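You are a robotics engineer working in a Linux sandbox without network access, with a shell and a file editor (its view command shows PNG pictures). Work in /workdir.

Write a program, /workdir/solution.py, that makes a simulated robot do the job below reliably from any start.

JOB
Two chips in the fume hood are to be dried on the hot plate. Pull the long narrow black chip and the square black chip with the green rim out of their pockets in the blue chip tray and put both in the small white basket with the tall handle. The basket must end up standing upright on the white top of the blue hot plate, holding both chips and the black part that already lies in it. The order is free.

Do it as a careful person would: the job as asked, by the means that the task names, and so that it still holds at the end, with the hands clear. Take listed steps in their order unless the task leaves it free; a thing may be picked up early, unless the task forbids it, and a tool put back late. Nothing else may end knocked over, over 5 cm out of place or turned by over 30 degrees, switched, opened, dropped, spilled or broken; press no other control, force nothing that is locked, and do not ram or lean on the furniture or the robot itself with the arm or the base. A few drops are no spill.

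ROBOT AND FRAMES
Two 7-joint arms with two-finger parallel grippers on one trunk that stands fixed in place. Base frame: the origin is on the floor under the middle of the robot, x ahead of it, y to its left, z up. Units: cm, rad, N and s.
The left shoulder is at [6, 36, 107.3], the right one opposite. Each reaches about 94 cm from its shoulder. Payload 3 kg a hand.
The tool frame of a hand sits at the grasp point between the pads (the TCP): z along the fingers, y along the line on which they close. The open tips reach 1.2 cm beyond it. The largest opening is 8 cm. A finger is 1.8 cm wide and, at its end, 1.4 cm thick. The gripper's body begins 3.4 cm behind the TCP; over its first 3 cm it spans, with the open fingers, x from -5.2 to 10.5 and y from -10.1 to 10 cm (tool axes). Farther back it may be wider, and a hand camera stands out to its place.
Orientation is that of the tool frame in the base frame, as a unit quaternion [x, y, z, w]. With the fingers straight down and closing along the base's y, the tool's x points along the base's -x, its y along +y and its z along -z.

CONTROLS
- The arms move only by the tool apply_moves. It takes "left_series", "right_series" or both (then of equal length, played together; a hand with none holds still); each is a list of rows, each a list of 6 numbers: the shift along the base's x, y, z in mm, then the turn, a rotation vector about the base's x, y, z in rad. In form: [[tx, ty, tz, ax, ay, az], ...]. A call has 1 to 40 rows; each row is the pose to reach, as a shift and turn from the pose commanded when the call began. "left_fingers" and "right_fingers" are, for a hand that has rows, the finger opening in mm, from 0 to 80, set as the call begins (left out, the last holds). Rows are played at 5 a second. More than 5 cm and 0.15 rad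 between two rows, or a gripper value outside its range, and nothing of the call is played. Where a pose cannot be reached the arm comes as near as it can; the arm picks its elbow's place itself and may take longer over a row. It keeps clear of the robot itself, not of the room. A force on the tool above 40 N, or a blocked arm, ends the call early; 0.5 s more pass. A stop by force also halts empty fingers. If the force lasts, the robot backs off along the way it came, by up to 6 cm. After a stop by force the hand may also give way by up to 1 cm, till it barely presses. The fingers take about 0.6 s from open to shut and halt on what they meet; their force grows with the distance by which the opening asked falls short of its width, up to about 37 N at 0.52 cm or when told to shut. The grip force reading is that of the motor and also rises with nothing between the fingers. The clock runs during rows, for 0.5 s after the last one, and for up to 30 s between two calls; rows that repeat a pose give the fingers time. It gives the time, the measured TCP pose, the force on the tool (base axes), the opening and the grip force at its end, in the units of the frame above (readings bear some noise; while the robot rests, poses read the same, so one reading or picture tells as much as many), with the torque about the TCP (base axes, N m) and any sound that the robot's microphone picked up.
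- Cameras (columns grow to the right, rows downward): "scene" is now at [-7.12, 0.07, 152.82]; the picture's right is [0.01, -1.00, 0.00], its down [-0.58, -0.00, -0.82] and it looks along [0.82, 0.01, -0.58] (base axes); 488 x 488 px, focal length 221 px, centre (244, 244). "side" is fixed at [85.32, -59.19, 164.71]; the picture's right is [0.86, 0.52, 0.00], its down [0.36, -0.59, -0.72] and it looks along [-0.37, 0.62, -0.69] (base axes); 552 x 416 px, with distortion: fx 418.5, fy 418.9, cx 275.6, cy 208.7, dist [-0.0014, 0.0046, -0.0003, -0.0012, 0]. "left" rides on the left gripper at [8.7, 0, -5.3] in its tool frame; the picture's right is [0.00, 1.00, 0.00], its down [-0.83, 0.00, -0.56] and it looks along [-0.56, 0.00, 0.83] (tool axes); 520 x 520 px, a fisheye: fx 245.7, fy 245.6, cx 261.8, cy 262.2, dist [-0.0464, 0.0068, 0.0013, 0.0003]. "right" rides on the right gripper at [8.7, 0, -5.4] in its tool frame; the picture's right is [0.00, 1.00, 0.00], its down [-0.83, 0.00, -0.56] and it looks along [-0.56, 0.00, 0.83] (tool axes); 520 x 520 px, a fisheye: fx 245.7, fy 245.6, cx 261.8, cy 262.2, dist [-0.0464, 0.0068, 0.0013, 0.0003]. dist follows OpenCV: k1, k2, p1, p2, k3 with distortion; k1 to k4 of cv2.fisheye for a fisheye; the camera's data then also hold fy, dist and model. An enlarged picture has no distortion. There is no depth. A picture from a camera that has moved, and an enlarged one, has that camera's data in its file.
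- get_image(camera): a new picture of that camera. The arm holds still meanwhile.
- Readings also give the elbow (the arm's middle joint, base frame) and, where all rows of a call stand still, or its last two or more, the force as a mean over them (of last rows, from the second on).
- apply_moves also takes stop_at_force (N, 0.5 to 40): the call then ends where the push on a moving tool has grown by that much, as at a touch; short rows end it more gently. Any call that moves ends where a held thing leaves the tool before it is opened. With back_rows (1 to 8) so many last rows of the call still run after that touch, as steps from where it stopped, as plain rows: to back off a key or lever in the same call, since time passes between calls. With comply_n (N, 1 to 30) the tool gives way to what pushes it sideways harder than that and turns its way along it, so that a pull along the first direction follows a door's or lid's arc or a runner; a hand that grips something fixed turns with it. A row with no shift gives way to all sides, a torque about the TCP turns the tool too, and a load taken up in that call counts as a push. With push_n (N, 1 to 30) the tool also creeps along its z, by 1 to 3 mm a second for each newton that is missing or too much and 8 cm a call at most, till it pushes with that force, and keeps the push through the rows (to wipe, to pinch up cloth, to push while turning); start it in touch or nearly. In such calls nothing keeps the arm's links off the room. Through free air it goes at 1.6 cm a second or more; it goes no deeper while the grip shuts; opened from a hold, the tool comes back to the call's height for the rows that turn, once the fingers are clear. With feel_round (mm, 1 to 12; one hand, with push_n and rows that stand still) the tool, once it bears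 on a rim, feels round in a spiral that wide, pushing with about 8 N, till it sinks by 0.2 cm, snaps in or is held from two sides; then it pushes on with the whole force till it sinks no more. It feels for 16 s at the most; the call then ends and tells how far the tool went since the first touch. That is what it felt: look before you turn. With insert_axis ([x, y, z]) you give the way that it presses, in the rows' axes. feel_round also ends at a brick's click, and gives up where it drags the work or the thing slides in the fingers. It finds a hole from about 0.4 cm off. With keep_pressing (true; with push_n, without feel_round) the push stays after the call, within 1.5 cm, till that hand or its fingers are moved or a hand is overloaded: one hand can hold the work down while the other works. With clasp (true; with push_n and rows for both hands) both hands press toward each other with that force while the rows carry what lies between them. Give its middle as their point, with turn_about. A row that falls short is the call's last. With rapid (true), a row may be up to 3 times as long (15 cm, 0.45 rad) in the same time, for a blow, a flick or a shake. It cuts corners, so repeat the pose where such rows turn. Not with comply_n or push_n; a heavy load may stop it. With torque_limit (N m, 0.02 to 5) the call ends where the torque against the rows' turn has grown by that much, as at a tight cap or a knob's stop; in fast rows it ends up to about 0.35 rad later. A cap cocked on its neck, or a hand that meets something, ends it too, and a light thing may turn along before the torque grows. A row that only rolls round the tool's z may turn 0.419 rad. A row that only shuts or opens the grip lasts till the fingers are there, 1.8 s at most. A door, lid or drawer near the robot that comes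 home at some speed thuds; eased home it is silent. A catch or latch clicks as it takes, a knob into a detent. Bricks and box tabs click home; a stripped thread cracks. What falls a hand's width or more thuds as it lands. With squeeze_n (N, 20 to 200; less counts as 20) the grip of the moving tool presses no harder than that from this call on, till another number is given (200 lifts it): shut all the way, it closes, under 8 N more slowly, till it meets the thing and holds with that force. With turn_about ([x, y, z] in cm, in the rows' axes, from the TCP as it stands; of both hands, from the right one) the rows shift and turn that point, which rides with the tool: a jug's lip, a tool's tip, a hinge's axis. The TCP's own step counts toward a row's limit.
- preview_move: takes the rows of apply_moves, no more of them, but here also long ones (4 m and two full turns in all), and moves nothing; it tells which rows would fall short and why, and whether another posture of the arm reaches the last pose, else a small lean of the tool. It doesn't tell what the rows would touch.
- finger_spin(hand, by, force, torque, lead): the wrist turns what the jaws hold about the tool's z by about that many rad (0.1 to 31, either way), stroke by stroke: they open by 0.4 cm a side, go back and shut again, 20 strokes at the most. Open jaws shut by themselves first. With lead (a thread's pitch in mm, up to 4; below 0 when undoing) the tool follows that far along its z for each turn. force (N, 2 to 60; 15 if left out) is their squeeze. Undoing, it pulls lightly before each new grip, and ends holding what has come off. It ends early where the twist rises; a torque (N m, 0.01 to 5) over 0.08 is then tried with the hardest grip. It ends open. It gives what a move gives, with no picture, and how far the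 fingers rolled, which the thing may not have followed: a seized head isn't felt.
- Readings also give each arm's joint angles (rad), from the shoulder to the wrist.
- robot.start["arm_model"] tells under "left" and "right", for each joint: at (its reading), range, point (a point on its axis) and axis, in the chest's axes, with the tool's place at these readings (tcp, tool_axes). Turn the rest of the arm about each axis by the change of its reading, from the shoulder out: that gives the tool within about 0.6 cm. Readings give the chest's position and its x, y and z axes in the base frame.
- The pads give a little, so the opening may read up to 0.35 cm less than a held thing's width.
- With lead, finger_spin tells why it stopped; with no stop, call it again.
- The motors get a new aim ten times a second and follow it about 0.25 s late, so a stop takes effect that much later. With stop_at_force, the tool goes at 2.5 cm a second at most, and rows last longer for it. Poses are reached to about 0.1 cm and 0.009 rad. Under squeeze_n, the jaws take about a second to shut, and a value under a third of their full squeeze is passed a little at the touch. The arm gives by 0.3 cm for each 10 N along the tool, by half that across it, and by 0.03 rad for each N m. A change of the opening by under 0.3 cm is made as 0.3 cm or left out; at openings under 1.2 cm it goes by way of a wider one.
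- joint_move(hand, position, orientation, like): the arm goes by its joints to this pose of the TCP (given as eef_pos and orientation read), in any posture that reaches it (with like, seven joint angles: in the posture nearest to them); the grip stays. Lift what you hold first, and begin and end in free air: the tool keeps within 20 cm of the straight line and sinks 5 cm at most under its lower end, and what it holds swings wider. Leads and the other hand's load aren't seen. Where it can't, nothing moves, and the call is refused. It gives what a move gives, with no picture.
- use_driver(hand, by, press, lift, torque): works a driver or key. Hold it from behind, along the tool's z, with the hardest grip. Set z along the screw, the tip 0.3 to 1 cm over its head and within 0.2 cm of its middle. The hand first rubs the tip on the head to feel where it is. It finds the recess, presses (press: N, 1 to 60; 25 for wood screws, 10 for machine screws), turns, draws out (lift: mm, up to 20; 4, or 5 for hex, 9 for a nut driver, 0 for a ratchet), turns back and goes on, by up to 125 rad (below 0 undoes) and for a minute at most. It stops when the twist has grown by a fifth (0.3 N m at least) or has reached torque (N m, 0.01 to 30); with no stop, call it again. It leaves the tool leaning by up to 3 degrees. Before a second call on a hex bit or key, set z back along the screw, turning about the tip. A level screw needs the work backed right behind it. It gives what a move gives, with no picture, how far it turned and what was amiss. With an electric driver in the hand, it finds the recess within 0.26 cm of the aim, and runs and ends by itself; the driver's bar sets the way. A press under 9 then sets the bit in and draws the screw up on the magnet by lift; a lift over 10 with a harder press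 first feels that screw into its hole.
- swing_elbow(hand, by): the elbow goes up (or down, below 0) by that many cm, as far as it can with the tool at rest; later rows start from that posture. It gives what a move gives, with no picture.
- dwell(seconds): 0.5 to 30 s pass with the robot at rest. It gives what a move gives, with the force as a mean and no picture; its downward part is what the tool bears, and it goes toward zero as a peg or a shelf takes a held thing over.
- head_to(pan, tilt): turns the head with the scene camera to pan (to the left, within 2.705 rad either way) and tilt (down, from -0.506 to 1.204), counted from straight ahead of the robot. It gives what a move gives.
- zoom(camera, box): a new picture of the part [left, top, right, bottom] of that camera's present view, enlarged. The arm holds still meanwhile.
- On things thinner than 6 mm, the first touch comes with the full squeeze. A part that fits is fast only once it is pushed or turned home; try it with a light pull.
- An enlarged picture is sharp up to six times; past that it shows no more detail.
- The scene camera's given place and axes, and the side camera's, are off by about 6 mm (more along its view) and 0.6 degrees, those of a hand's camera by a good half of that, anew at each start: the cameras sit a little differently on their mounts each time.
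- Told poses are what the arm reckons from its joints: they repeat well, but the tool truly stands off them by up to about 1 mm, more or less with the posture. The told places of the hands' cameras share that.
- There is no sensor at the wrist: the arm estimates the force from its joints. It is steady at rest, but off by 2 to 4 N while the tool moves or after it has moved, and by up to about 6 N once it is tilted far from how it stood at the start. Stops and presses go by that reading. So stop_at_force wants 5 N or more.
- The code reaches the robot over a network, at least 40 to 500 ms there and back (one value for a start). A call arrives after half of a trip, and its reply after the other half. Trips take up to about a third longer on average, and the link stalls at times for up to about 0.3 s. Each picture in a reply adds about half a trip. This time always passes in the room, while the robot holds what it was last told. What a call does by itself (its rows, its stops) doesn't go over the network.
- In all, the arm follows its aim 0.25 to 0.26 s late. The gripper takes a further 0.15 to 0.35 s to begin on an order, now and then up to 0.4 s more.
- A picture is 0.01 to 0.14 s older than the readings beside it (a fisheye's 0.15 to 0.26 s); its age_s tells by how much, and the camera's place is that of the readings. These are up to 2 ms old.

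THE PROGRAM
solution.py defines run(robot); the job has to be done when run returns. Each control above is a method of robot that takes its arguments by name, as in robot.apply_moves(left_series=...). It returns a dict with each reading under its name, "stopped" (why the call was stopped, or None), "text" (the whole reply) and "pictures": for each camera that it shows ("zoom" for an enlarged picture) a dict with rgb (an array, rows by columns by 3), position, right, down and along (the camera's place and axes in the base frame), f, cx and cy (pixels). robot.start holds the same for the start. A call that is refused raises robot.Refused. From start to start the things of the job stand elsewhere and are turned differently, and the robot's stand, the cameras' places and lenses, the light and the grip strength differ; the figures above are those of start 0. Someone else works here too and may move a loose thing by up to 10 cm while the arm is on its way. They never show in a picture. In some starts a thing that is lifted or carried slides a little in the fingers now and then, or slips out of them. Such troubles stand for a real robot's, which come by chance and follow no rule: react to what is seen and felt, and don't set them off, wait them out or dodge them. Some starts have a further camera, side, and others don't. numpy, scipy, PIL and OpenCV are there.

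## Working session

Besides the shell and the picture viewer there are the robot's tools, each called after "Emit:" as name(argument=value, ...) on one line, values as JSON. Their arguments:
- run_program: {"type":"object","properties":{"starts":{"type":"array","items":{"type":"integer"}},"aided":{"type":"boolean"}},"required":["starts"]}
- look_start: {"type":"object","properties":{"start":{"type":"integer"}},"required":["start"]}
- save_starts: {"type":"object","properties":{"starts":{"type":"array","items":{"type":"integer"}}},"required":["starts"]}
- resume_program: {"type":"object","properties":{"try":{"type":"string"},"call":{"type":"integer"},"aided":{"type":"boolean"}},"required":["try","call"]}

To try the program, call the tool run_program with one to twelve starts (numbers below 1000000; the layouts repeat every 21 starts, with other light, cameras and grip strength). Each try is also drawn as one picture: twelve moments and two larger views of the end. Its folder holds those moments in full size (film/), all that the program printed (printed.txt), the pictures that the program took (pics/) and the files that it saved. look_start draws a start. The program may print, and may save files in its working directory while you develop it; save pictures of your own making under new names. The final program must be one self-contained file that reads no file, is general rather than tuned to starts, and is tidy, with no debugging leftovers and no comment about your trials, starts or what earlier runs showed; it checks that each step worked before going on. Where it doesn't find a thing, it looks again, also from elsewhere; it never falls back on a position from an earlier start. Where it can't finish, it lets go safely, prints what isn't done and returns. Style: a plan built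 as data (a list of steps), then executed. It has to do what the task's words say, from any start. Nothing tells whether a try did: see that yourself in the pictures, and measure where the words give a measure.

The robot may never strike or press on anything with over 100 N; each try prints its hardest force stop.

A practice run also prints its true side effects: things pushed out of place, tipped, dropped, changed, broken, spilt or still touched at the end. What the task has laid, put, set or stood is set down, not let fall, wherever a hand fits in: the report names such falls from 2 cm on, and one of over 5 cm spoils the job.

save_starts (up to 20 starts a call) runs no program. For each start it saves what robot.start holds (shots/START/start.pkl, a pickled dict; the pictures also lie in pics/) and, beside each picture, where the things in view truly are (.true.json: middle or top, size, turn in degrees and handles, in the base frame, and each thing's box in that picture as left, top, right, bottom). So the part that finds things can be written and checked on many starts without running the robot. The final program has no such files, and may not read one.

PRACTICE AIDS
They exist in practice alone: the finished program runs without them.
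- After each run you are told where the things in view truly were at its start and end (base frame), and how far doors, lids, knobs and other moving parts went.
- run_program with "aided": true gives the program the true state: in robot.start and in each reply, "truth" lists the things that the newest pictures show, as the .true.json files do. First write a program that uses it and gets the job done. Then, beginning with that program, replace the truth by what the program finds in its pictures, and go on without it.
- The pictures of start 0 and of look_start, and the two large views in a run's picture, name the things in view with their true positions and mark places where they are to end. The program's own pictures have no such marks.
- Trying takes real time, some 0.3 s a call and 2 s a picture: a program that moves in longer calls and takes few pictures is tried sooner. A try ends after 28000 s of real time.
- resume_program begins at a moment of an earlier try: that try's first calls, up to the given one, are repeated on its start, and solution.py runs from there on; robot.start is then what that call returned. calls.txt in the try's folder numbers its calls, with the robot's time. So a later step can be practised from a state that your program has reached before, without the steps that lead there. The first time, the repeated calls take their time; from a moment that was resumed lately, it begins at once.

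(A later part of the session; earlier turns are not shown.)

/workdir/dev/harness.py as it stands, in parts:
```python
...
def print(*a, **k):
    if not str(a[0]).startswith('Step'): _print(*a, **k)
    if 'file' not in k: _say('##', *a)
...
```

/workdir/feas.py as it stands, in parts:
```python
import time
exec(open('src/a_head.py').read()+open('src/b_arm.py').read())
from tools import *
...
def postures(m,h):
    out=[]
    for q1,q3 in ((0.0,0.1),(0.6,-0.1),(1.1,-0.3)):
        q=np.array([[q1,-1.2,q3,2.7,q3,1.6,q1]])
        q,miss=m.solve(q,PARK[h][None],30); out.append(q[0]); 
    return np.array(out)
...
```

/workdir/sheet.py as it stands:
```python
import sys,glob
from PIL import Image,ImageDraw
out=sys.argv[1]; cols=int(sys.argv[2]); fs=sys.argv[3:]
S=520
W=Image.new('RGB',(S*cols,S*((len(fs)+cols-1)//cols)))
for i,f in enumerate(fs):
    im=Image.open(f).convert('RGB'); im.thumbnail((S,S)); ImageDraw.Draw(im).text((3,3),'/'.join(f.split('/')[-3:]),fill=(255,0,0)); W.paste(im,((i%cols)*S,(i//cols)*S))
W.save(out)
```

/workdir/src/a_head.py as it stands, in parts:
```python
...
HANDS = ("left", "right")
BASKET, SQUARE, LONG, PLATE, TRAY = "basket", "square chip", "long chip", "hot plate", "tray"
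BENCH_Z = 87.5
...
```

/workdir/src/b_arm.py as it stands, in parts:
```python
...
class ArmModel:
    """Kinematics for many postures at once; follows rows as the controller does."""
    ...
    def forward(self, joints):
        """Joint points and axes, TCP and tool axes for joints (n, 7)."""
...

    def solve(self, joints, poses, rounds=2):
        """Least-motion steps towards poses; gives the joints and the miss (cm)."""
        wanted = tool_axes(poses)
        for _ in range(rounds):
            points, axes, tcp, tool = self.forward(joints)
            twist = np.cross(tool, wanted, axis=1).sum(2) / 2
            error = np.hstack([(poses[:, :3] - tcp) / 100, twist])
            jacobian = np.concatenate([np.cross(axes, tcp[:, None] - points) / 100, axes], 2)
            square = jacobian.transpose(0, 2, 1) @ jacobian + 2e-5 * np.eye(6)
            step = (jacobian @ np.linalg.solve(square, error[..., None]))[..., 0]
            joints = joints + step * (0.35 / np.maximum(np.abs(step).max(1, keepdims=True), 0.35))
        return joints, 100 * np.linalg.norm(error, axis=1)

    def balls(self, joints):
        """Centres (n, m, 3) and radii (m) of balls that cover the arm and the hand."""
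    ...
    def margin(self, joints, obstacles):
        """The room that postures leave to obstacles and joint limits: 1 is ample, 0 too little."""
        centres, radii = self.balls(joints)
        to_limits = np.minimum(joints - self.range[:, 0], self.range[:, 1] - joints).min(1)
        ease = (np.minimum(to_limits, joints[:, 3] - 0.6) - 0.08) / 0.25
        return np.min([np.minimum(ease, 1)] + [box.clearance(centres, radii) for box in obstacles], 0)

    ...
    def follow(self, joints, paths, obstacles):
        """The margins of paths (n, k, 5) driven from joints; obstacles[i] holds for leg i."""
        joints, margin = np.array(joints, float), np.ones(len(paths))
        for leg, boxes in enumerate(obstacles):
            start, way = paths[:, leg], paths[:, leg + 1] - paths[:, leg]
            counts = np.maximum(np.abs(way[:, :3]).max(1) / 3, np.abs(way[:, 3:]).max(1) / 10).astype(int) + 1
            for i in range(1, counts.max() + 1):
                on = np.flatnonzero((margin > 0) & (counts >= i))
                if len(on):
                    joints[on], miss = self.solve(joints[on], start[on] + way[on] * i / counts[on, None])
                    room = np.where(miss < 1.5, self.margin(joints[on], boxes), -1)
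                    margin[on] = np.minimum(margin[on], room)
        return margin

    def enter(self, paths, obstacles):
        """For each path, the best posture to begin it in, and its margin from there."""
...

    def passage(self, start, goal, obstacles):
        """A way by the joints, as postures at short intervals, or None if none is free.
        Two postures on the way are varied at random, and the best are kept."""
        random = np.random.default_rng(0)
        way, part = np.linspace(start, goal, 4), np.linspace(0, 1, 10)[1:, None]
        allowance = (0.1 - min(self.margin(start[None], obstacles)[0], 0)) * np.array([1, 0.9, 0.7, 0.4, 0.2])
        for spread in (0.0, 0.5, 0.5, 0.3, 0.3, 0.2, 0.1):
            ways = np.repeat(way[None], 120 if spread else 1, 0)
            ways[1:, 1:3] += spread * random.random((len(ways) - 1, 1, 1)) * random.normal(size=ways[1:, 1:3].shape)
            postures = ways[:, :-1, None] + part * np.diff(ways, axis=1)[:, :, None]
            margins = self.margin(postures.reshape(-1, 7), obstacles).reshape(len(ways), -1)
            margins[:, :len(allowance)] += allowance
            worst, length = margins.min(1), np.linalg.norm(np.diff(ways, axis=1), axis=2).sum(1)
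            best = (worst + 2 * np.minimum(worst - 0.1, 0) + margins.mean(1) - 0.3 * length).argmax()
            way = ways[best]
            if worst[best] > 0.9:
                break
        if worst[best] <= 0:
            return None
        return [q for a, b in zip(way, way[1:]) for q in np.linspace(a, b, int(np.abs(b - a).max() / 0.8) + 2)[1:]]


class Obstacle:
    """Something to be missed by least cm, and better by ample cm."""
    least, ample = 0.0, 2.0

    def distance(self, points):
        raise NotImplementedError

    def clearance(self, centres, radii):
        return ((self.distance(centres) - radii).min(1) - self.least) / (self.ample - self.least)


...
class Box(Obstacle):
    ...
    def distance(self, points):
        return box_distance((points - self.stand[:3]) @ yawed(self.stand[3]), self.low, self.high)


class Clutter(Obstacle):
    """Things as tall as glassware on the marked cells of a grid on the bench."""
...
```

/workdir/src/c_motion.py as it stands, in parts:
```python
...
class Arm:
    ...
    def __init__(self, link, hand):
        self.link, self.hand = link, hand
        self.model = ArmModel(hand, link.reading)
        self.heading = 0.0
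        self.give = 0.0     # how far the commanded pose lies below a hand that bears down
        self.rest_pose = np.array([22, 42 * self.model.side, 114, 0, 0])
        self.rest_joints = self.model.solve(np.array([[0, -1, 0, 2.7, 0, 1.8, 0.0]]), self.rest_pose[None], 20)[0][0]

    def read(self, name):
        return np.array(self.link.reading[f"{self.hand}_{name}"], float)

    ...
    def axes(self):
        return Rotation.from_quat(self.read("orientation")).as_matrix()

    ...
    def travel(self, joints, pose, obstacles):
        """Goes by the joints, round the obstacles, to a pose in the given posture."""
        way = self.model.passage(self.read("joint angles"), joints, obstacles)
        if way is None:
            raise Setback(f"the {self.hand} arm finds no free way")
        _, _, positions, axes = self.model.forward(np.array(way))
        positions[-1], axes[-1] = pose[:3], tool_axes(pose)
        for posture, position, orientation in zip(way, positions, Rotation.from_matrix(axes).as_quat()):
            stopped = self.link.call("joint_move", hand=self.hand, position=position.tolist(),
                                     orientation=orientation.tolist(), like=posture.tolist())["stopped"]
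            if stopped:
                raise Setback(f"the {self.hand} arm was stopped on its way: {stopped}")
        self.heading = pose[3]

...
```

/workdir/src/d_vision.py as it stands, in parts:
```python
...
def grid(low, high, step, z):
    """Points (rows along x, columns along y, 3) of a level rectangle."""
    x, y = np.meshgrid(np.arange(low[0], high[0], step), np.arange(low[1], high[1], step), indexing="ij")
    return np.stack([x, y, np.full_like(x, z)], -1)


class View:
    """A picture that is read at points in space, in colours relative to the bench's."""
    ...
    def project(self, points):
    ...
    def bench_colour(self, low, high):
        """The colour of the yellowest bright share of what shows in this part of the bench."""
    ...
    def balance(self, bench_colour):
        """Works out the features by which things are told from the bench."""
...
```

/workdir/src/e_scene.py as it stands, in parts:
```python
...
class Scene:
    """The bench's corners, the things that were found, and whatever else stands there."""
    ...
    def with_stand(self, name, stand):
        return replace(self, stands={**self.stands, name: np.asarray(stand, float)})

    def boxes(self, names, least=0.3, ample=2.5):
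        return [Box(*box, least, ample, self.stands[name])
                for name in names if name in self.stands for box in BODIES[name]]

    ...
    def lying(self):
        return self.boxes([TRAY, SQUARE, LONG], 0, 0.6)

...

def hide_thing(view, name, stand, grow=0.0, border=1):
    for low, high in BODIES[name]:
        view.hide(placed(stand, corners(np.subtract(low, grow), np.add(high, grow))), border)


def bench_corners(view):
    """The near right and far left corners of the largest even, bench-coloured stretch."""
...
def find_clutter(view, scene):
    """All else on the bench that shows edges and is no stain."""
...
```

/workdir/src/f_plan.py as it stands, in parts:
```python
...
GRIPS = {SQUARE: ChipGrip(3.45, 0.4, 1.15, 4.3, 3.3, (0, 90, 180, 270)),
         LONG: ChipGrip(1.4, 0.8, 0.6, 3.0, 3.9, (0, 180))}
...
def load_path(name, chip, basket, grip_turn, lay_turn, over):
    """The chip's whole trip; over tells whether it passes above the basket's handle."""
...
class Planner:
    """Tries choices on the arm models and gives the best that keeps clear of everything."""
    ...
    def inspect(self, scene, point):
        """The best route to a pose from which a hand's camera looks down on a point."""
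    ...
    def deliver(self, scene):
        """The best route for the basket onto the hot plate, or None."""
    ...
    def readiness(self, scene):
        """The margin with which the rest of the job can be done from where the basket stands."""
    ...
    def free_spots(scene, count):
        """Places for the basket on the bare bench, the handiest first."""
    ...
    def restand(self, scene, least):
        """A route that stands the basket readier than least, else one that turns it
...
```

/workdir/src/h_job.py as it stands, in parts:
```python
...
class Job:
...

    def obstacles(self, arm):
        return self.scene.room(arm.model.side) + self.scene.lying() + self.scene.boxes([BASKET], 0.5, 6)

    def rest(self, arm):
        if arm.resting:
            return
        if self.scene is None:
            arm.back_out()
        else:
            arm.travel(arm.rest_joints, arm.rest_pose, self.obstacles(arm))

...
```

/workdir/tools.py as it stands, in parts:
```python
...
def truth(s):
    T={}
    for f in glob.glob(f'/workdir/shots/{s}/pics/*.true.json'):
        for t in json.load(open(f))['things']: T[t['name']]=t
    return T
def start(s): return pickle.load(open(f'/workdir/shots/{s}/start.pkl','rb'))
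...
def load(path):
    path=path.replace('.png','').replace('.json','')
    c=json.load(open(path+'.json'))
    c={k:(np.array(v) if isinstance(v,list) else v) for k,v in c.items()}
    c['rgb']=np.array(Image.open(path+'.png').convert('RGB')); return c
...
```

View /workdir/runs/018_start45/film.png

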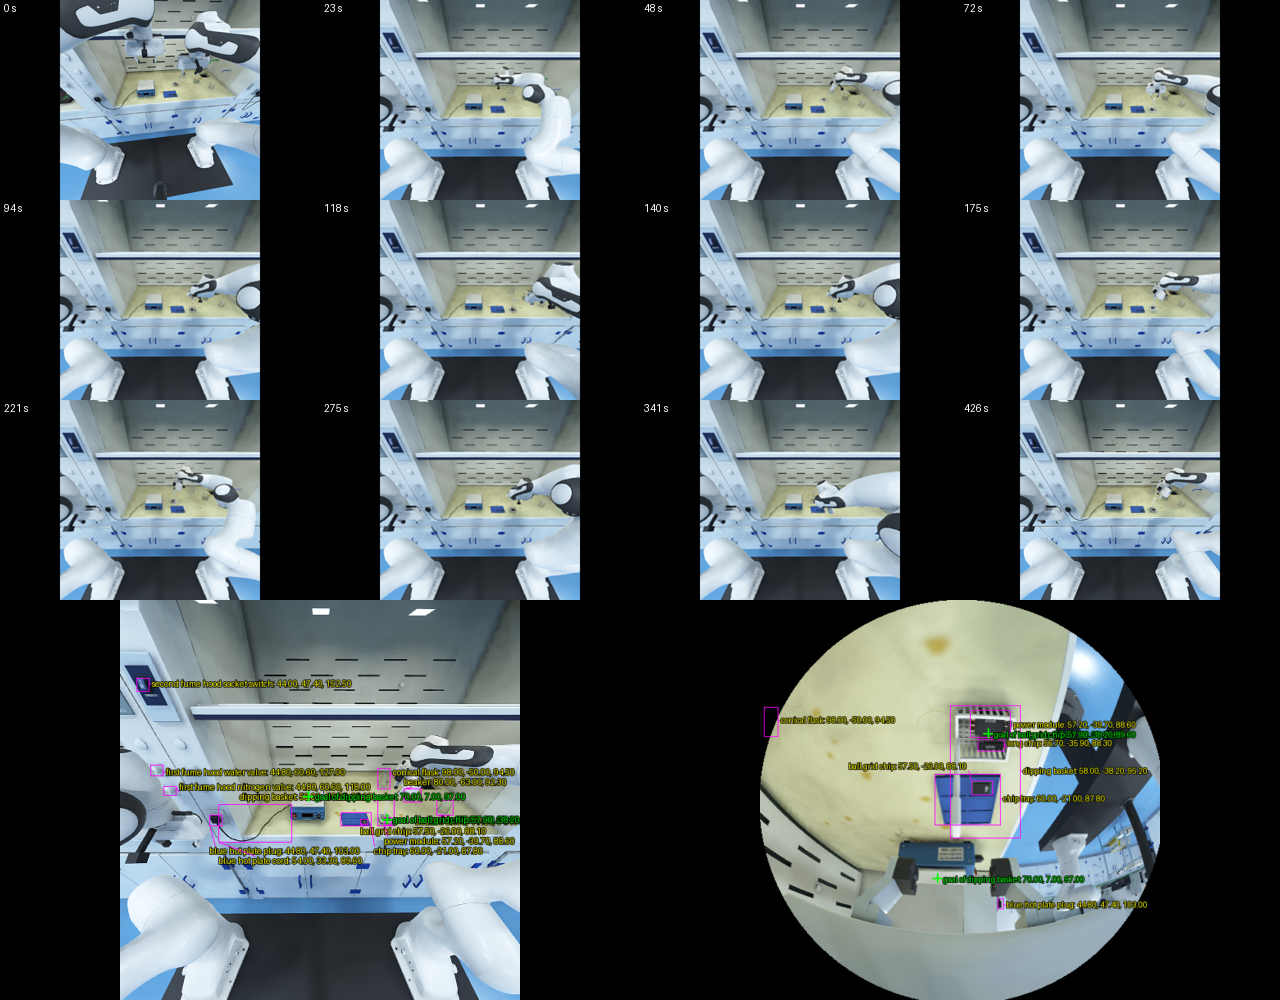

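```bash
cd /workdir && cat > dev/rp.py <<'EOF'
"""offline replay helpers"""
import sys,os,time,pickle,glob; sys.path.insert(0,'/workdir')
from tools import *
exec(''.join(open(f).read() for f in sorted(glob.glob('/workdir/src/*.py'))))
np.set_printoptions(precision=2,suppress=True,linewidth=200)
def pk(run,n): return pickle.load(open(f'/workdir/runs/{run}/p{n:03d}.pkl','rb'))
def pks(run): return [pickle.load(open(f,'rb')) for f in sorted(glob.glob(f'/workdir/runs/{run}/p[0-9]*.pkl'))]
def st(run): return pickle.load(open(f'/workdir/runs/{run}/start.pkl','rb'))
def show(r): return None if r is None else (r.hand,r.choice,round(float(r.margin),2))
NM={BASKET: 'dipping basket', SQUARE: 'ball grid chip', LONG: 'long chip', PLATE: 'blue hot plate top', TRAY:'chip tray'}
def true_stands(T):
    out={}
    for n,z in ((PLATE,97.),(TRAY,87.5),(BASKET,87.5),(SQUARE,87.9),(LONG,87.9)):
        t=T.get(NM[n])
        if t: out[n]=np.array([*t.get('centre',t.get('top'))[:2],z,t.get('yaw',0)],float)
    return out
def wide_scene(p,shift=(0,0,0),twist=(0,0,0)):
    wide=View(p['pics']['zoom'],shift,twist); colour=wide.bench_colour((55,-40),(100,30))
    sc=Scene(*bench_corners(wide.balance(colour))); sc.stands=true_stands(p['truth'])
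    sc.clutter=find_clutter(wide,sc); return sc
EOF
cat > dev/r1.py <<'EOF'
exec(open('/workdir/dev/rp.py').read())
for run,n in (('018_start45',62),('018_start48',None),('018_start49',None)):
    P=pks(run); W=[p for p in P if p['control']=='zoom' and p['args']['box'][2]-p['args']['box'][0]>150]
    print(run,[p['n'] for p in W])
    p=W[2]; sc=wide_scene(p); print(sc.near,sc.far,sc.stands)
    S=st(run); pl=Planner({h:ArmModel(h,S) for h in HANDS})
    print([show(pl.load(sc,n)) for n in (SQUARE,LONG)],show(pl.deliver(sc)))
    print(pl.free_spots(sc,6))
    im=p['pics']['zoom']['rgb'].copy(); v=View(p['pics']['zoom'])
    ij=np.argwhere(sc.clutter.gaps==0); pts=np.c_[sc.clutter.origin+ij*sc.clutter.step,np.full(len(ij),87.5)]
    for u in v.project(pts).astype(int)[::3]:
        if 0<=u[0]<488 and 0<=u[1]<488: im[u[1],u[0]]=(255,0,0)
    Image.fromarray(im).save(f'/tmp/{run}.png')
EOF
python3 dev/r1.py && python3 sheet.py /tmp/s.png 3 /tmp/018_start45.png /tmp/018_start48.png /tmp/018_start49.png
```

```text
018_start45 [9, 27, 61, 92, 120, 155, 185, 215, 249, 286]
[ 48.5 -95. ] [123.  41.] {'hot plate': array([ 70.,   7.,  97., -90.]), 'tray': array([ 60. , -21. ,  87.5, -90. ]), 'basket': array([ 58.1, -38. ,  87.5,  -1. ]), 'square chip': array([ 57.5, -26. ,  87.9, -90. ]), 'long chip': array([ 58.2, -21.2,  87.9, -67. ])}
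[None, ('right', (180, 0, False), 0.35)] ('right', (array([70.,  7., 97., -1.]), 90, 50, np.float64(0.0)), 0.6)
[array([ 57.5, -36. ,  87.5]), array([ 65.5, -36. ,  87.5]), array([ 57.5, -44. ,  87.5]), array([ 77.5, -18. ,  87.5]), array([ 73.5, -32. ,  87.5]), array([ 77.5, -26. ,  87.5])]
018_start48 [9, 32, 62, 66, 70, 74, 78, 82, 86, 90]
[ 37.5 -81.5] [114.  58.] {'hot plate': array([ 60.,  22.,  97., -90.]), 'tray': array([ 50. ,  -6. ,  87.5, -90. ]), 'basket': array([ 51.5, -28.5,  87.5,   4. ]), 'square chip': array([ 47.5, -11. ,  87.9, -90. ]), 'long chip': array([  51.4,   -1.3,   87.9, -166. ])}
[('left', (0, -20, False), 0.13), ('left', (180, -40, False), 0.66)] ('left', (array([ 58.,  22.,  97., -86.]), 270, 35, np.float64(-90.0)), 0.33)
[array([ 46.5, -20.5,  87.5]), array([ 54.5, -20.5,  87.5]), array([66.5, -2.5, 87.5]), array([ 50.5, -26.5,  87.5]), array([ 66.5, -10.5,  87.5]), array([ 62.5, -18.5,  87.5])]
018_start49 [9, 37, 41, 45, 49, 53, 57, 61, 65]
[ 39.5 -83. ] [115.5  55.5] {'hot plate': array([ 60.,  22.,  97., -90.]), 'tray': array([ 50. ,  -6. ,  87.5, -90. ]), 'basket': array([82.4, -6. , 87.5, 30. ]), 'square chip': array([ 47.5, -11. ,  87.9, -90. ]), 'long chip': array([49.9, -2.4, 87.9, 39. ])}
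[('left', (0, -20, False), 0.16), ('left', (180, -20, False), 0.78)] None
[array([ 48.5, -22. ,  87.5]), array([ 56.5, -20. ,  87.5]), array([ 66.5, -10. ,  87.5]), array([ 48.5, -30. ,  87.5]), array([ 64.5, -18. ,  87.5]), array([ 56.5, -28. ,  87.5])]
```

View /tmp/s.png

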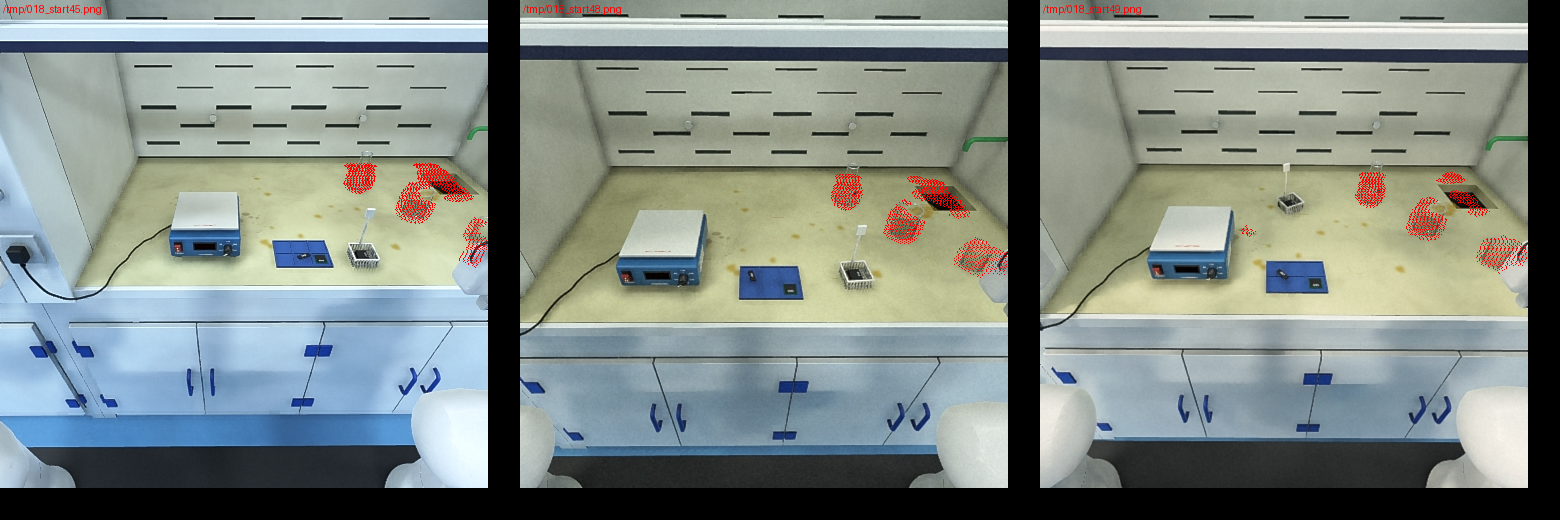

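```bash
cd /workdir && cat > dev/l1.py <<'EOF'
exec(open('/workdir/dev/rp.py').read())
for s in range(21):
    S=true_stands(truth(s)); r=start(s)
    print(s,'P',S[PLATE][:2],'B',S[BASKET][[0,1,3]],'rel',(S[BASKET]-S[PLATE])[:2],'L',(S[LONG]-S[TRAY])[:2],S[LONG][3],'Sq',(S[SQUARE]-S[TRAY])[:2],r['chest position'],np.round(r['left_eef_pos']),np.round(r['right_eef_pos']))
m=ArmModel('right',start(0)); print(m.range, m.points, m.axes, m.at)
EOF
python3 dev/l1.py
```

```text
0 P [70. 22.] B [ 65.6 -30.6 -19. ] rel [ -4.4 -52.6] L [ 2.7 -1.2] -35.0 Sq [-2.5 -5. ] [0.0, -0.0, 107.29] [ 40.   9. 124.] [ 38. -30. 131.]Traceback (most recent call last):
  File "/workdir/dev/l1.py", line 4, in <module>
    print(s,'P',S[PLATE][:2],'B',S[BASKET][[0,1,3]],'rel',(S[BASKET]-S[PLATE])[:2],'L',(S[LONG]-S[TRAY])[:2],S[LONG][3],'Sq',(S[SQUARE]-S[TRAY])[:2],r['chest position'],np.round(r['left_eef_pos']),np.round(r['right_eef_pos']))
                                                                                                ~^^^^^^
KeyError: 'tray'
```

```bash
cd /workdir && cat > dev/l1.py <<'EOF'
exec(open('/workdir/dev/rp.py').read())
for s in range(21):
    S=true_stands(truth(s)); r=start(s); T=S[PLATE]-[10,28,0,0]
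    print(s,'P',S[PLATE][:2],'B',S[BASKET][[0,1,3]],'rel',(S[BASKET]-S[PLATE])[:2],'L',(S[LONG]-T)[:2],S[LONG][3],np.round(r['left_eef_pos']),np.round(r['right_eef_pos']))
m=ArmModel('right',start(0)); print(m.range.T, m.points.T, m.axes.T, m.at,sep='\n')
EOF
python3 dev/l1.py
```

```text
0 P [70. 22.] B [ 65.6 -30.6 -19. ] rel [ -4.4 -52.6] L [ 2.7 -1.2] -35.0 [ 40.   9. 124.] [ 38. -30. 131.]
1 P [65. 22.] B [  59.2  -21.6 -151. ] rel [ -5.8 -43.6] L [-3.5  2.4] -11.0 [ 33.   7. 134.] [ 36. -21. 126.]
2 P [60. 12.] B [ 69.8 -14.4 -98. ] rel [  9.8 -26.4] L [ 3.  -4.4] -77.0 [ 33.   6. 143.] [ 29. -16. 133.]
3 P [70.  7.] B [  77.5  -32.6 -124. ] rel [  7.5 -39.6] L [-1.8 -0.2] -67.0 [ 40.   7. 133.] [ 38. -30. 125.]
4 P [70. 22.] B [  79.5   -3.5 -108. ] rel [  9.5 -25.5] L [-0.3  3.9] -91.0 [ 37.  18. 132.] [ 39. -12. 132.]
5 P [60. 17.] B [  73.2  -37.  -145. ] rel [ 13.2 -54. ] L [3.  3.6] -90.0 [ 33.   5. 143.] [ 31. -27. 125.]
6 P [60. 22.] B [ 54.2 -22.3   8. ] rel [ -5.8 -44.3] L [1.4 4.7] -166.0 [ 32.  10. 126.] [ 30. -15. 125.]
7 P [60. 22.] B [82.4 -5.9 31. ] rel [ 22.4 -27.9] L [-0.1  3.6] 39.0 [ 31.  13. 127.] [ 31. -14. 125.]
8 P [60. 17.] B [ 74.3 -10.3 -58. ] rel [ 14.3 -27.3] L [-3.5 -0.5] 31.0 [ 32.  10. 129.] [ 29. -16. 131.]
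9 P [65. 27.] B [  70.3  -26.8 -178. ] rel [  5.3 -53.8] L [ 2.3 -6.2] -160.0 [ 32.  11. 127.] [ 34. -23. 130.]
10 P [80.  2.] B [ 74.6 -42.6 125. ] rel [ -5.4 -44.6] L [2.2 5.6] -75.0 [ 48.   2. 129.] [ 44. -44. 129.]
11 P [65. 12.] B [  68.6  -33.8 -165. ] rel [  3.6 -45.8] L [-1.9  0.1] 172.0 [ 33.   5. 134.] [ 36. -33. 133.]
12 P [70. 22.] B [ 85.7  -9.8 -20. ] rel [ 15.7 -31.8] L [ 0.8 -1.2] -38.0 [ 39.  12. 134.] [ 39. -14. 135.]
13 P [70. 17.] B [ 81.9 -34.2  11. ] rel [ 11.9 -51.2] L [3.1 4.6] -15.0 [ 40.   9. 133.] [ 37. -31. 132.]
14 P [60. 32.] B [ 73.5 -20.  134. ] rel [ 13.5 -52. ] L [1.8 4. ] 72.0 [ 32.  12. 127.] [ 31. -12. 132.]
15 P [60. 12.] B [  82.4  -25.2 -168. ] rel [ 22.4 -37.2] L [0.9 1.8] -136.0 [ 34.   3. 143.] [ 27. -20. 135.]
16 P [75. 27.] B [ 86.3 -25.6  93. ] rel [ 11.3 -52.6] L [-1. -1.] -42.0 [ 46.  16. 128.] [ 42. -24. 133.]
17 P [60. 17.] B [ 69.4 -18.6  23. ] rel [  9.4 -35.6] L [4.2 1.1] 82.0 [ 32.  10. 125.] [ 30. -15. 131.]
18 P [60. 22.] B [ 72.8 -19.  -32. ] rel [ 12.8 -41. ] L [ 0.3 -0.8] -116.0 [ 33.   6. 143.] [ 30. -16. 129.]
19 P [60. 17.] B [  55.5  -35.3 -135. ] rel [ -4.5 -52.3] L [1.9 1.5] -46.0 [ 33.   5. 143.] [ 30. -28. 129.]
20 P [75. 12.] B [ 64.6 -31.6 -10. ] rel [-10.4 -43.6] L [ 2.8 -5.7] 0.0 [ 41.   5. 134.] [ 43. -29. 124.]
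[[-2.86 -1.73 -2.86  0.1  -2.86 -0.58 -3.65]
 [ 2.86  1.73  2.86  3.04  2.86  3.12  2.08]]
[[  6.     6.   -13.47  -7.03  29.03  29.03  37.8 ]
 [-36.   -36.   -36.9  -35.96 -31.31 -31.31 -30.28]
 [107.29 107.29 132.16 137.24 152.09 152.09 141.42]]
[[ 0.   -0.05 -0.62 -0.11  0.98 -0.12  0.  ]
 [ 0.    1.   -0.03  0.99  0.11  0.99  0.  ]
 [ 1.    0.    0.79 -0.05  0.18  0.   -1.  ]]
[ 0.05 -0.66  0.08  2.06  0.05  1.74  0.12]
```

```bash
cd /workdir && cat >> dev/rp.py <<'EOF'
def why(model,sc,path,legs,joints):
    room=sc.room(model.side); names=['plate','clutter','sash','bench','lwall','rwall','trunk','other']
    out=[]; q=np.array([joints],float)
    for leg,extra in enumerate(legs):
        a,b=path[leg],path[leg+1]; n=int(max(np.abs(b-a)[:3].max()/3,np.abs(b-a)[3:].max()/10))+1; worst=(9,'')
        for i in range(1,n+1):
            q,miss=model.solve(q,(a+(b-a)*i/n)[None]); c,r=model.balls(q)
            lim=np.minimum(q-model.range[:,0],model.range[:,1]-q)[0]
            cand=[((lim.min()-0.08)/0.25,'j%d'%(lim.argmin()+1)),((q[0,3]-0.68)/0.25,'straight'),(1 if miss[0]<1.5 else -1,'miss')]
            for nm,o in zip(names+['x%d'%k for k in range(len(extra))],room+extra):
                cand.append((o.clearance(c,r)[0],nm+'@%d'%(o.distance(c)-r)[0].argmin()))
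            worst=min(worst,min(cand))
        out.append('%.1f%s'%worst if worst[0]<1 else '.')
    return ' '.join(out)
def why_load(pl,sc,name,hand,top=6):
    chip,basket=sc.stands[name],sc.stands[BASKET]; model=pl.models[hand]
    choices=list(itertools.product(GRIPS[name].headings,(0,-20,20),(False,)))
    paths=np.array([load_path(name,chip,basket,*c) for c in choices])
    legs=[sc.boxes([BASKET])]*(paths.shape[1]-5)+[sc.lying()]*4
    J,M=model.enter(paths,[sc.room(model.side)+e for e in legs])
    for c,p,j,m in zip(choices,paths,J,M):
        if c[1]==0: print('  ',hand,c,'h %.0f'%p[0,3],'%.2f'%m,j,why(model,sc,p,legs,j))
EOF
cat > dev/r2.py <<'EOF'
exec(open('/workdir/dev/rp.py').read())
for run,n in (('018_start45',61),('018_start48',62)):
    p=pk(run,n); sc=wide_scene(p)
    S=st(run); pl=Planner({h:ArmModel(h,S) for h in HANDS})
    print(run)
    for h in HANDS: why_load(pl,sc,SQUARE,h)
EOF
python3 dev/r2.py
```

```text
018_start45
   left (0, 0, False) h -90 -1.00 [ 0.9   1.2   0.05  0.4  -0.05  1.54 -0.64] -4.2straight -4.2straight -3.4straight -2.1straight -2.1straight -2.1straight -2.1straight -2.1straight -2.1straight -2.1straight -2.1straight -2.1straight
   left (90, 0, False) h 0 -1.00 [ 0.82  1.2   0.05  0.4  -0.05  1.54  0.84] -1.0miss 0.1x0@16 -1.0miss -1.0miss -1.0miss -1.0miss -1.0miss -1.0miss -1.2other@13 -1.0miss -1.0miss -1.5other@13
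   left (180, 0, False) h 90 -0.98 [ 1.13  0.89 -0.52  1.04  0.41  1.3   2.24] -1.5j7 -1.6j7 -1.6j7 -1.2j7 -1.2j7 -1.3j7 -1.7straight -1.7straight -1.7straight -1.7straight -1.7straight -1.8other@13
   left (270, 0, False) h -180 -0.61 [ 0.72  0.9   0.38  0.98 -0.3   1.31 -2.1 ] -1.0miss -1.0miss -2.7straight -2.7straight -2.6straight -2.3straight -1.6straight -1.5other@13 -1.5other@13 -1.1other@13 -1.2other@13 -2.1other@13
   right (0, 0, False) h -90 -0.30 [ 0.87  0.04 -0.78  2.29  0.03  0.83  1.64] -0.3j7 -0.3j7 -1.0miss 0.6x0@32 . . . . -1.0miss 0.2j6 0.5j6 -1.0miss
   right (90, 0, False) h 0 -1.00 [ 0.08  0.18  0.1   2.08 -0.02  0.88  0.19] -1.0miss 0.1x0@16 -1.0miss 0.0x1@25 0.0x1@25 0.1x1@16 0.6x1@16 . -1.0miss -1.0miss 0.6j6 -1.0miss
   right (180, 0, False) h 90 -1.00 [ 0.19  0.08  0.1   2.22 -0.01  0.84 -1.28] -1.0miss -1.1x0@36 -1.0miss . . . 0.3x1@16 . -1.0miss -1.0miss 0.6j6 -1.0miss
   right (270, 0, False) h -180 -4.65 [-0.91 -0.21  1.12  2.43  0.26  0.83  3.16] -6.5j7 -6.5j7 -6.6j7 -6.8j7 -6.6j7 -6.0j7 -5.3j7 . -1.0miss . . -1.0miss
018_start48
   left (0, 0, False) h -90 -0.49 [ 0.12  0.67  0.96  1.66 -0.6   1.13 -0.32] 1.0sash@11 . . . . 0.1sash@11 -0.5other@12 -0.5other@12 -0.2other@12 0.3other@42 0.3other@42 -0.5other@12
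   left (90, 0, False) h 0 -0.12 [ 0.41  0.47  0.44  1.71 -0.23  1.02  0.93] -1.0miss . -1.0miss . 0.3sash@11 -0.3sash@11 -0.7other@12 -0.7other@12 -0.3other@12 0.3other@42 0.3other@42 -0.7other@12
   left (180, 0, False) h 90 -0.84 [ 1.44  0.28 -0.69  2.02  0.22  0.91  2.21] -1.5j7 -1.5j7 -1.3j7 -0.6j7 -0.8j7 -1.0j7 -1.9other@12 -1.9other@12 -1.6other@12 -0.7other@12 -0.8other@12 -1.9other@12
   left (270, 0, False) h -180 -0.05 [ 0.1   0.35  0.87  2.   -0.33  0.94 -2.01] -0.0sash@11 . 0.6sash@11 1.0sash@11 0.1sash@11 -0.3sash@11 -1.0other@12 -1.0other@12 -0.7other@12 0.3other@12 0.2other@12 -1.0other@12
   right (0, 0, False) h -90 -0.02 [ 0.34 -0.14  0.1   2.48  0.02  0.8   2.  ] -2.1j7 -2.2j7 -1.7j7 -0.4j7 -0.3j7 -0.2j7 0.5j7 0.5j4 -1.0miss -1.0miss -1.0miss -1.0miss
   right (90, 0, False) h 0 -0.03 [-0.52  0.11  1.02  2.24 -0.12  0.84  0.58] -1.0miss 0.4sash@11 -1.0miss 0.2sash@11 -0.3sash@11 0.1sash@10 -1.0miss 0.8j4 -1.0miss -1.0j7 -1.0miss -1.0miss
   right (180, 0, False) h 90 -0.21 [-0.88  0.32  1.54  2.29 -0.42  0.89 -0.64] -1.0miss 0.5x0@36 -1.0miss 0.2sash@11 -0.2sash@11 0.2sash@10 -1.0miss 0.7j4 -1.0miss -3.3j7 -1.9j7 -1.0miss
   right (270, 0, False) h -180 -5.73 [-0.44 -0.37  1.04  2.52  0.42  0.86  3.43] -7.3j7 -7.4j7 -7.4j7 -7.9j7 -7.8j7 -8.1j7 -7.4j7 1.0j4 0.9j4 0.9j4 0.9j4 0.9j4
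```

```bash
cd /workdir && python3 - <<'EOF'
import re
p='src/b_arm.py'; s=open(p).read()
s=s.replace('''    def solve(self, joints, poses, rounds=2):''','''    def solve(self, joints, poses, rounds=3):''')
s=s.replace("room = np.where(miss < 1.5, self.margin(joints[on], boxes), -1)","room = np.where(miss < 0.5, self.margin(joints[on], boxes), -1)")
a=s.index("    def passage("); b=s.index("class Obstacle:")
s=s[:a]+'''    def stations(self, joints, pose, obstacles, random):
        """Free postures drawn at random round a posture and a pose, the best first."""
        spread = random.random((240, 1))
        poses = pose + spread * random.normal(size=(240, 5)) * (6, 8, 7, 15, 25)
        guesses = joints + spread * random.normal(size=(240, 1)) * (-0.6, 0, 0.8, 0, -0.3, 0, 0)
        found, miss = self.solve(guesses, poses, 8)
        found = np.vstack([joints, found[miss < 0.5]])
        return found[np.argsort(0.3 * np.linalg.norm(found - joints, axis=1) - self.margin(found, obstacles))[:28]]

    def passage(self, postures, poses, obstacles, random):
        """A free way by the joints between two postures with their poses, or None.  It is the
        cheapest chain through three sets of stations; at its ends it may be as tight as they are."""
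        middles = zip(np.linspace(*postures, 5)[1:-1], np.linspace(*poses, 5)[1:-1])
        layers = [postures[:1], *(self.stations(*middle, obstacles, random) for middle in middles), postures[1:]]
        part = np.linspace(0, 1, 8)
        first, last = np.maximum(0.2 - self.margin(postures, obstacles), 0)
        ways, costs = postures[:1, None], np.zeros(1)
        for layer, allowance in zip(layers[1:], (first * (1 - part), 0, 0, last * part)):
            hops = layer[None] - ways[:, None, -1]
            passed = ways[:, None, None, -1] + part[:, None] * hops[:, :, None]
            margins = self.margin(passed.reshape(-1, 7), obstacles).reshape(passed.shape[:3]) + allowance
            tightness = np.where(margins > 0, (1 - np.minimum(margins, 1)) ** 2, np.inf).mean(2)
            totals = costs[:, None] + 6 * tightness + (hops ** 2).sum(2)
            ways, costs = np.concatenate([ways[totals.argmin(0)], layer[:, None]], 1), totals.min(0)
        if np.isinf(costs[0]):
            return None
        return [q for a, b in itertools.pairwise(ways[0]) for q in np.linspace(a, b, int(np.abs(b - a).max() / 0.8) + 2)[1:]]


'''+s[b:]
open(p,'w').write(s)

p='src/c_motion.py'; s=open(p).read()
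s=s.replace('''        way = self.model.passage(self.read("joint angles"), joints, obstacles)
        if way is None:
''','''        ends = np.array([self.read("joint angles"), joints]), np.array([self.pose, pose])
        ways = (self.model.passage(*ends, obstacles, self.random) for _ in range(4))
        way = next(filter(None, ways), None)
        if way is None:
''')
s=s.replace('''        self.heading = 0.0
        self.give''','''        self.random = np.random.default_rng(0)
        self.heading = 0.0
        self.give''')
open(p,'w').write(s)

p='src/e_scene.py'; s=open(p).read()
s=s.replace('''

def hide_thing(''','''
    def room_for_travel(self, side):
        """The same with the basket, and with wider berths for moves by the joints."""
        above_bench = Box((self.near[0] - 8, -500, 0), (500, 500, BENCH_Z), 5, 9)
        return self.room(side) + self.boxes([BASKET, PLATE], 2, 6) + [above_bench]


def hide_thing(''')
open(p,'w').write(s)
p='src/h_job.py'; s=open(p).read()
s=s.replace('''    def obstacles(self, arm):
        return self.scene.room(arm.model.side) + self.scene.lying() + self.scene.boxes([BASKET], 0.5, 6)

''','').replace("self.obstacles(arm)","self.scene.room_for_travel(arm.model.side)")
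open(p,'w').write(s)
EOF
cat > dev/t3.py <<'EOF'
exec(open('/workdir/dev/rp.py').read())
np.set_printoptions(precision=1)
def scene_of(s,rng=None):
    T=truth(s); P=np.array(T['blue hot plate top']['top'])
    g=lambda n,z:np.array([*T[n]['centre'][:2],z,T[n]['yaw']])
    sc=Scene(P[:2]+[-22,-104],P[:2]+[53,34.5],{PLATE:np.array([*P,0]),BASKET:g('dipping basket',87.5),SQUARE:g('ball grid chip',87.9),LONG:g('long chip',87.9)})
    fl=grid(sc.near,sc.far,0.4,0); m=np.zeros(fl.shape[:2],bool)
    for d,r in (((28,-57),4.3),((10,-70),4),((-4,-84),3)):
        c=P[:2]+d; a=np.degrees(np.arctan2(c[1],c[0]+7))
        m|=Box((0,0,-1),(12,0,1),stand=np.array([*c,0,a])).distance(fl)<r+1.5
    sc.clutter=Clutter(m,fl[0,0],0.4)
    sc.stands[TRAY]=np.array([P[0]-10,P[1]-28,87.5,0])
    return sc
def tester(M):
    RP={h:np.array([22,42*M[h].side,114,0,0.]) for h in HANDS}
    rest={h:M[h].solve(np.array([[0,-1,0,2.7,0,1.8,0.]]),RP[h][None],20)[0][0] for h in HANDS}
    rnd=np.random.default_rng(0)
    def one(m,qs,ps,obs):
        for k in range(4):
            w=m.passage(np.array(qs),np.array(ps),obs,rnd)
            if w is not None:
                W=np.array([qs[0]]+w); D=np.concatenate([np.linspace(a,b,12) for a,b in zip(W,W[1:])]); t=m.forward(D)[2]
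                return '[%d n%d m%.1f z%.0f L%.0f/%.0f]'%(k,len(w),m.margin(D[6:-6],obs).min(),t[:,2].min(),np.linalg.norm(np.diff(t,axis=0),axis=1).sum(),np.linalg.norm(t[0]-t[-1]))
        return '[NO PASSAGE]'
    def ps(r,sc,after=None):
        if r is None: return ''
        m=M[r.hand]; q=r.joints[None]
        for a,b in zip(r.path,r.path[1:]):
            for p in np.linspace(a,b,12)[1:]: q,_=m.solve(q,p[None])
        return one(m,[rest[r.hand],r.joints],[RP[r.hand],r.path[0]],sc.room_for_travel(m.side))+one(m,[q[0],rest[r.hand]],[r.path[-1],RP[r.hand]],(after or sc).room_for_travel(m.side))
    return ps
def sh(r): return None if r is None else '%s %s %.2f'%(r.hand[0],' '.join(str(np.round(c,0)) for c in r.choice),r.margin)
if __name__=='__main__':
  for s in map(int,sys.argv[1:]):
    t0=time.time(); S=start(s); M={h:ArmModel(h,S) for h in HANDS}; pl=Planner(M); sc=scene_of(s); ps=tester(M)
    print(s,'P',sc.stands[PLATE][:2],'basket',sc.stands[BASKET])
    for n in (SQUARE,BASKET):
        r=pl.inspect(sc,sc.stands[n]); print('     insp',sh(r),ps(r,sc))
    for i in range(3):
        m=pl.readiness(sc)
        if m>(0.3 if i==0 else 0.05): break
        r=pl.restand(sc,m); new=sc.with_stand(BASKET,r.choice[0]) if r else None
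        print('   ready %.2f'%m,'restand',sh(r),ps(r,sc,new),'%.1fs'%(time.time()-t0))
        if r is None: break
        sc=new
    for r in (pl.load(sc,LONG),pl.load(sc,SQUARE)): print('     ',sh(r),ps(r,sc))
    r=pl.deliver(sc); print('     ',sh(r),ps(r,sc,r and sc.with_stand(BASKET,r.choice[0])),'  ready %.2f  %.1fs'%(m,time.time()-t0),flush=True)
EOF
export OMP_NUM_THREADS=1 OPENBLAS_NUM_THREADS=1; (python3 dev/t3.py 2 3 > /tmp/a.txt 2>&1 &  python3 dev/t3.py 6 7 > /tmp/b.txt 2>&1; wait); cat /tmp/a.txt /tmp/b.txt
```

```text
2 P [60. 12.] basket [ 69.8 -14.4  87.5 -98. ]
     insp l 0 0 0 1.00 [0 n5 m0.6 z102 L82/72][0 n5 m0.2 z105 L78/72]
     insp r 0 0 0 1.00 [NO PASSAGE][2 n7 m-0.0 z97 L84/64]
      l 0 0 1.0 0.93 [0 n5 m0.3 z97 L84/76][NO PASSAGE]
      l 90 0 0.0 0.92 [0 n4 m0.5 z98 L76/72][0 n7 m-0.0 z102 L106/72]
      r [ 60.  12.  97. -68.] 180 50 30.0 1.00 [3 n5 m-0.1 z95 L91/52][0 n7 m-0.1 z95 L103/63]   ready 0.92  17.8s
3 P [70.  7.] basket [  77.5  -32.6   87.5 -124. ]
     insp r 0 20 0 0.95 [0 n4 m0.9 z107 L54/49][0 n4 m0.8 z104 L52/49]
     insp r 0 20 0 1.00 [0 n5 m0.2 z107 L69/67][0 n5 m0.3 z104 L76/67]
      r 180 20 0.0 1.00 [0 n4 m0.9 z98 L47/45][0 n6 m0.7 z99 L68/59]
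      r 180 20 0.0 1.00 [0 n4 m0.9 z98 L47/44][0 n5 m0.5 z101 L66/59]
      r [ 70.   7.  97. -94.] 180 50 30.0 0.83 [0 n5 m0.9 z100 L64/52][0 n5 m0.2 z107 L84/64]   ready 0.83  9.0s
6 P [60. 22.] basket [ 54.2 -22.3  87.5   8. ]
     insp r 0 40 0 1.00 [0 n5 m0.8 z112 L60/47][0 n4 m0.7 z110 L68/47]
     insp l 0 40 0 1.00 [0 n6 m0.7 z104 L91/77][0 n5 m0.6 z105 L89/77]
      l 180 -40 0.0 0.77 [0 n4 m0.4 z98 L70/56][0 n4 m0.5 z102 L76/69]
      l 0 0 0.0 0.86 [0 n4 m0.7 z98 L71/65][0 n4 m0.6 z102 L79/72]
      r [60. 22. 97.  8.] 90 50 0.0 0.45 [NO PASSAGE][0 n6 m-0.0 z96 L96/74]   ready 0.45  11.8s
7 P [60. 22.] basket [82.4 -5.9 87.5 31. ]
     insp l -40 0 0 1.00 [0 n4 m0.7 z102 L78/68][0 n6 m0.2 z102 L77/68]
     insp r 0 40 7 1.00 [0 n7 m0.3 z96 L91/73][1 n4 m-0.0 z99 L84/73]
      l 0 -20 0.0 0.86 [0 n4 m0.6 z98 L58/54][0 n5 m0.3 z100 L83/75]
      l 0 -20 0.0 0.84 [0 n4 m0.5 z98 L70/65][0 n6 m0.2 z100 L85/75]
      r [60. 22. 97. 91.] 0 35 60.0 1.00 [2 n8 m-0.0 z98 L120/71][0 n6 m-0.2 z98 L102/75]   ready 0.84  11.4s
```

```bash
cd /workdir && cat > dev/r3.py <<'EOF'
__name__='x'; exec(open('/workdir/dev/t3.py').read())
np.set_printoptions(precision=2)
def lim(m,q,obs,names):
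    c,r=m.balls(q[None]); l=np.minimum(q-m.range[:,0],m.range[:,1]-q)
    cand=[((l.min()-0.08)/0.25,'j%d'%(l.argmin()+1))]+[(o.clearance(c,r)[0],nm+'@%d'%(o.distance(c)-r)[0].argmin()) for nm,o in zip(names,obs)]
    return '%.1f%s'%min(cand)
names=['plate','clutter','sash','bench','lwall','rwall','trunk','other','bask','handle','plate2','floor']
for s,kind in ((2,'i'),(6,'d')):
    S=start(s); M={h:ArmModel(h,S) for h in HANDS}; pl=Planner(M); sc=scene_of(s)
    r=pl.inspect(sc,sc.stands[BASKET]) if kind=='i' else pl.deliver(sc); m=M[r.hand]; obs=sc.room_for_travel(m.side)
    RP=np.array([22,42*m.side,114,0,0.]); rest=m.solve(np.array([[0,-1,0,2.7,0,1.8,0.]]),RP[None],20)[0][0]
    print(rest,r.joints,r.path[0],lim(m,rest,obs,names),lim(m,r.joints,obs,names))
    for q,p in zip(np.linspace(rest,r.joints,5)[1:-1],np.linspace(RP,r.path[0],5)[1:-1]):
        L=m.stations(q,p,obs,np.random.default_rng(0)); print(p,lim(m,q,obs,names),np.sort(m.margin(L,obs))[::-3]); 
        for x in L[:3]: pts,ax,t,T=m.forward(x[None]); print('    ',x,t[0].round(),pts[0,3].round(),pts[0,4].round(),lim(m,x,obs,names))
EOF
python3 dev/r3.py
```

```text
[-0.07 -1.37 -0.15  2.81 -0.15  1.7  -0.12] [ 0.24  0.77  0.08  0.99 -0.06  1.38  0.31] [ 78.8 -14.4 104.5   0.    0. ] 0.6j4 1.1handle@36
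[ 36.2  -35.1  111.62   0.     0.  ] -2.3sash@42 [1.   1.   1.   0.92 0.79 0.74 0.68 0.6  0.55 0.54]
     [ 0.11 -0.52 -0.13  2.55  0.01  1.57  0.16] [ 35. -36. 107.] [ -3. -38. 139.] [ 36. -37. 129.] 1.2sash@5
     [ 0.07 -0.51  0.13  2.61 -0.03  1.46 -0.22] [ 35. -32. 104.] [ -2. -36. 139.] [ 34. -30. 127.] 1.4j4
     [ 0.02 -0.73 -0.32  2.65 -0.11  1.49  0.35] [ 32. -44. 107.] [ -9. -39. 136.] [ 29. -46. 130.] 1.2j4
[ 50.4  -28.2  109.25   0.     0.  ] -4.1sash@4 [1.   1.   1.   1.   1.   1.   1.   1.   1.   0.96]
     [ 0.02 -0.34  0.02  2.51  0.01  0.98 -0.01] [ 48. -34. 104.] [  3. -36. 140.] [ 39. -35. 125.] 1.3sash@7
     [ 0.31 -0.36 -0.13  2.5  -0.08  0.9   0.17] [ 50. -29. 106.] [  3. -38. 140.] [ 39. -31. 126.] 1.2sash@6
     [-0.16 -0.5   0.22  2.55  0.12  1.08 -0.3 ] [ 45. -33. 107.] [ -2. -33. 139.] [ 36. -33. 128.] 1.2sash@42
[ 64.6  -21.3  106.88   0.     0.  ] -2.6sash@9 [ 1.    0.84  0.62  0.58  0.37  0.09 -0.12 -0.26 -0.32 -0.65]
     [ 0.11 -0.13 -0.08  2.55  0.28  0.32 -0.49] [ 58. -35. 100.] [ 10. -36. 140.] [ 42. -35. 116.] 1.3sash@9
     [ 0.29 -0.1   0.01  2.42 -0.21  0.5   0.48] [ 57. -21. 102.] [ 11. -34. 140.] [ 43. -25. 119.] 0.8sash@9
     [-0.11 -0.28  0.55  2.39 -0.77  0.35  1.19] [ 57. -11. 114.] [  5. -31. 140.] [ 39. -18. 125.] 1.3sash@7
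[-0.07 -1.37 -0.15  2.81 -0.15  1.7  -0.12] [-1.48  0.89  1.69  2.14 -0.01  1.04 -1.48] [ 57.84 -24.82 109.87  98.    50.  ] 0.6j4 1.1handle@45
[ 30.96 -37.7  112.97  24.5   12.5 ] 0.8sash@42 [0.98 0.77 0.69 0.66 0.64 0.59 0.57 0.56 0.55 0.51]
     [-0.35 -1.31  0.29  2.68  0.36  1.58 -0.44] [ 28. -31. 119.] [-20. -24. 123.] [ 16. -30. 138.] 1.0trunk@1
     [-0.42 -0.8   0.31  2.64 -0.12  1.53 -0.46] [ 31. -43. 111.] [ -9. -27. 135.] [ 29. -35. 132.] 0.8sash@42
     [-0.39 -1.36 -0.02  2.72  0.24  1.37 -0.58] [ 29. -41. 123.] [-21. -25. 122.] [ 12. -39. 138.] 0.9j4
[ 39.92 -33.41 111.94  49.    25.  ] 1.0floor@43 [1.   1.   0.88 0.84 0.8  0.75 0.74 0.68 0.65 0.64]
     [-0.78 -0.24  0.77  2.47 -0.08  1.37 -0.8 ] [ 40. -40.  98.] [  9. -31. 139.] [ 43. -35. 120.] 1.0floor@43
     [-0.4  -0.67  0.51  2.64  0.61  1.03 -1.22] [ 44. -27. 108.] [ -5. -27. 137.] [ 33. -29. 127.] 1.2sash@42
     [-0.5  -0.82  0.5   2.7   0.37  1.23 -0.99] [ 38. -34. 107.] [ -8. -24. 134.] [ 30. -31. 128.] 0.9trunk@1
[ 48.88 -29.11 110.9   73.5   37.5 ] -0.7floor@43 [1.   1.   1.   1.   1.   1.   1.   1.   1.   0.96]
     [-1.94  0.97  1.95  2.61 -0.21  0.86 -1.27] [ 47. -27. 106.] [  4. -61. 128.] [ 38. -43. 119.] 1.4j4
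     [-1.9   0.9   1.91  2.6  -0.2   0.6  -1.08] [ 52. -28. 107.] [  6. -60. 129.] [ 39. -42. 118.] 1.0handle@43
     [-2.02  0.79  2.09  2.52 -0.01  0.82 -1.24] [ 50. -28. 110.] [  4. -57. 132.] [ 39. -42. 124.] 1.6handle@43
```

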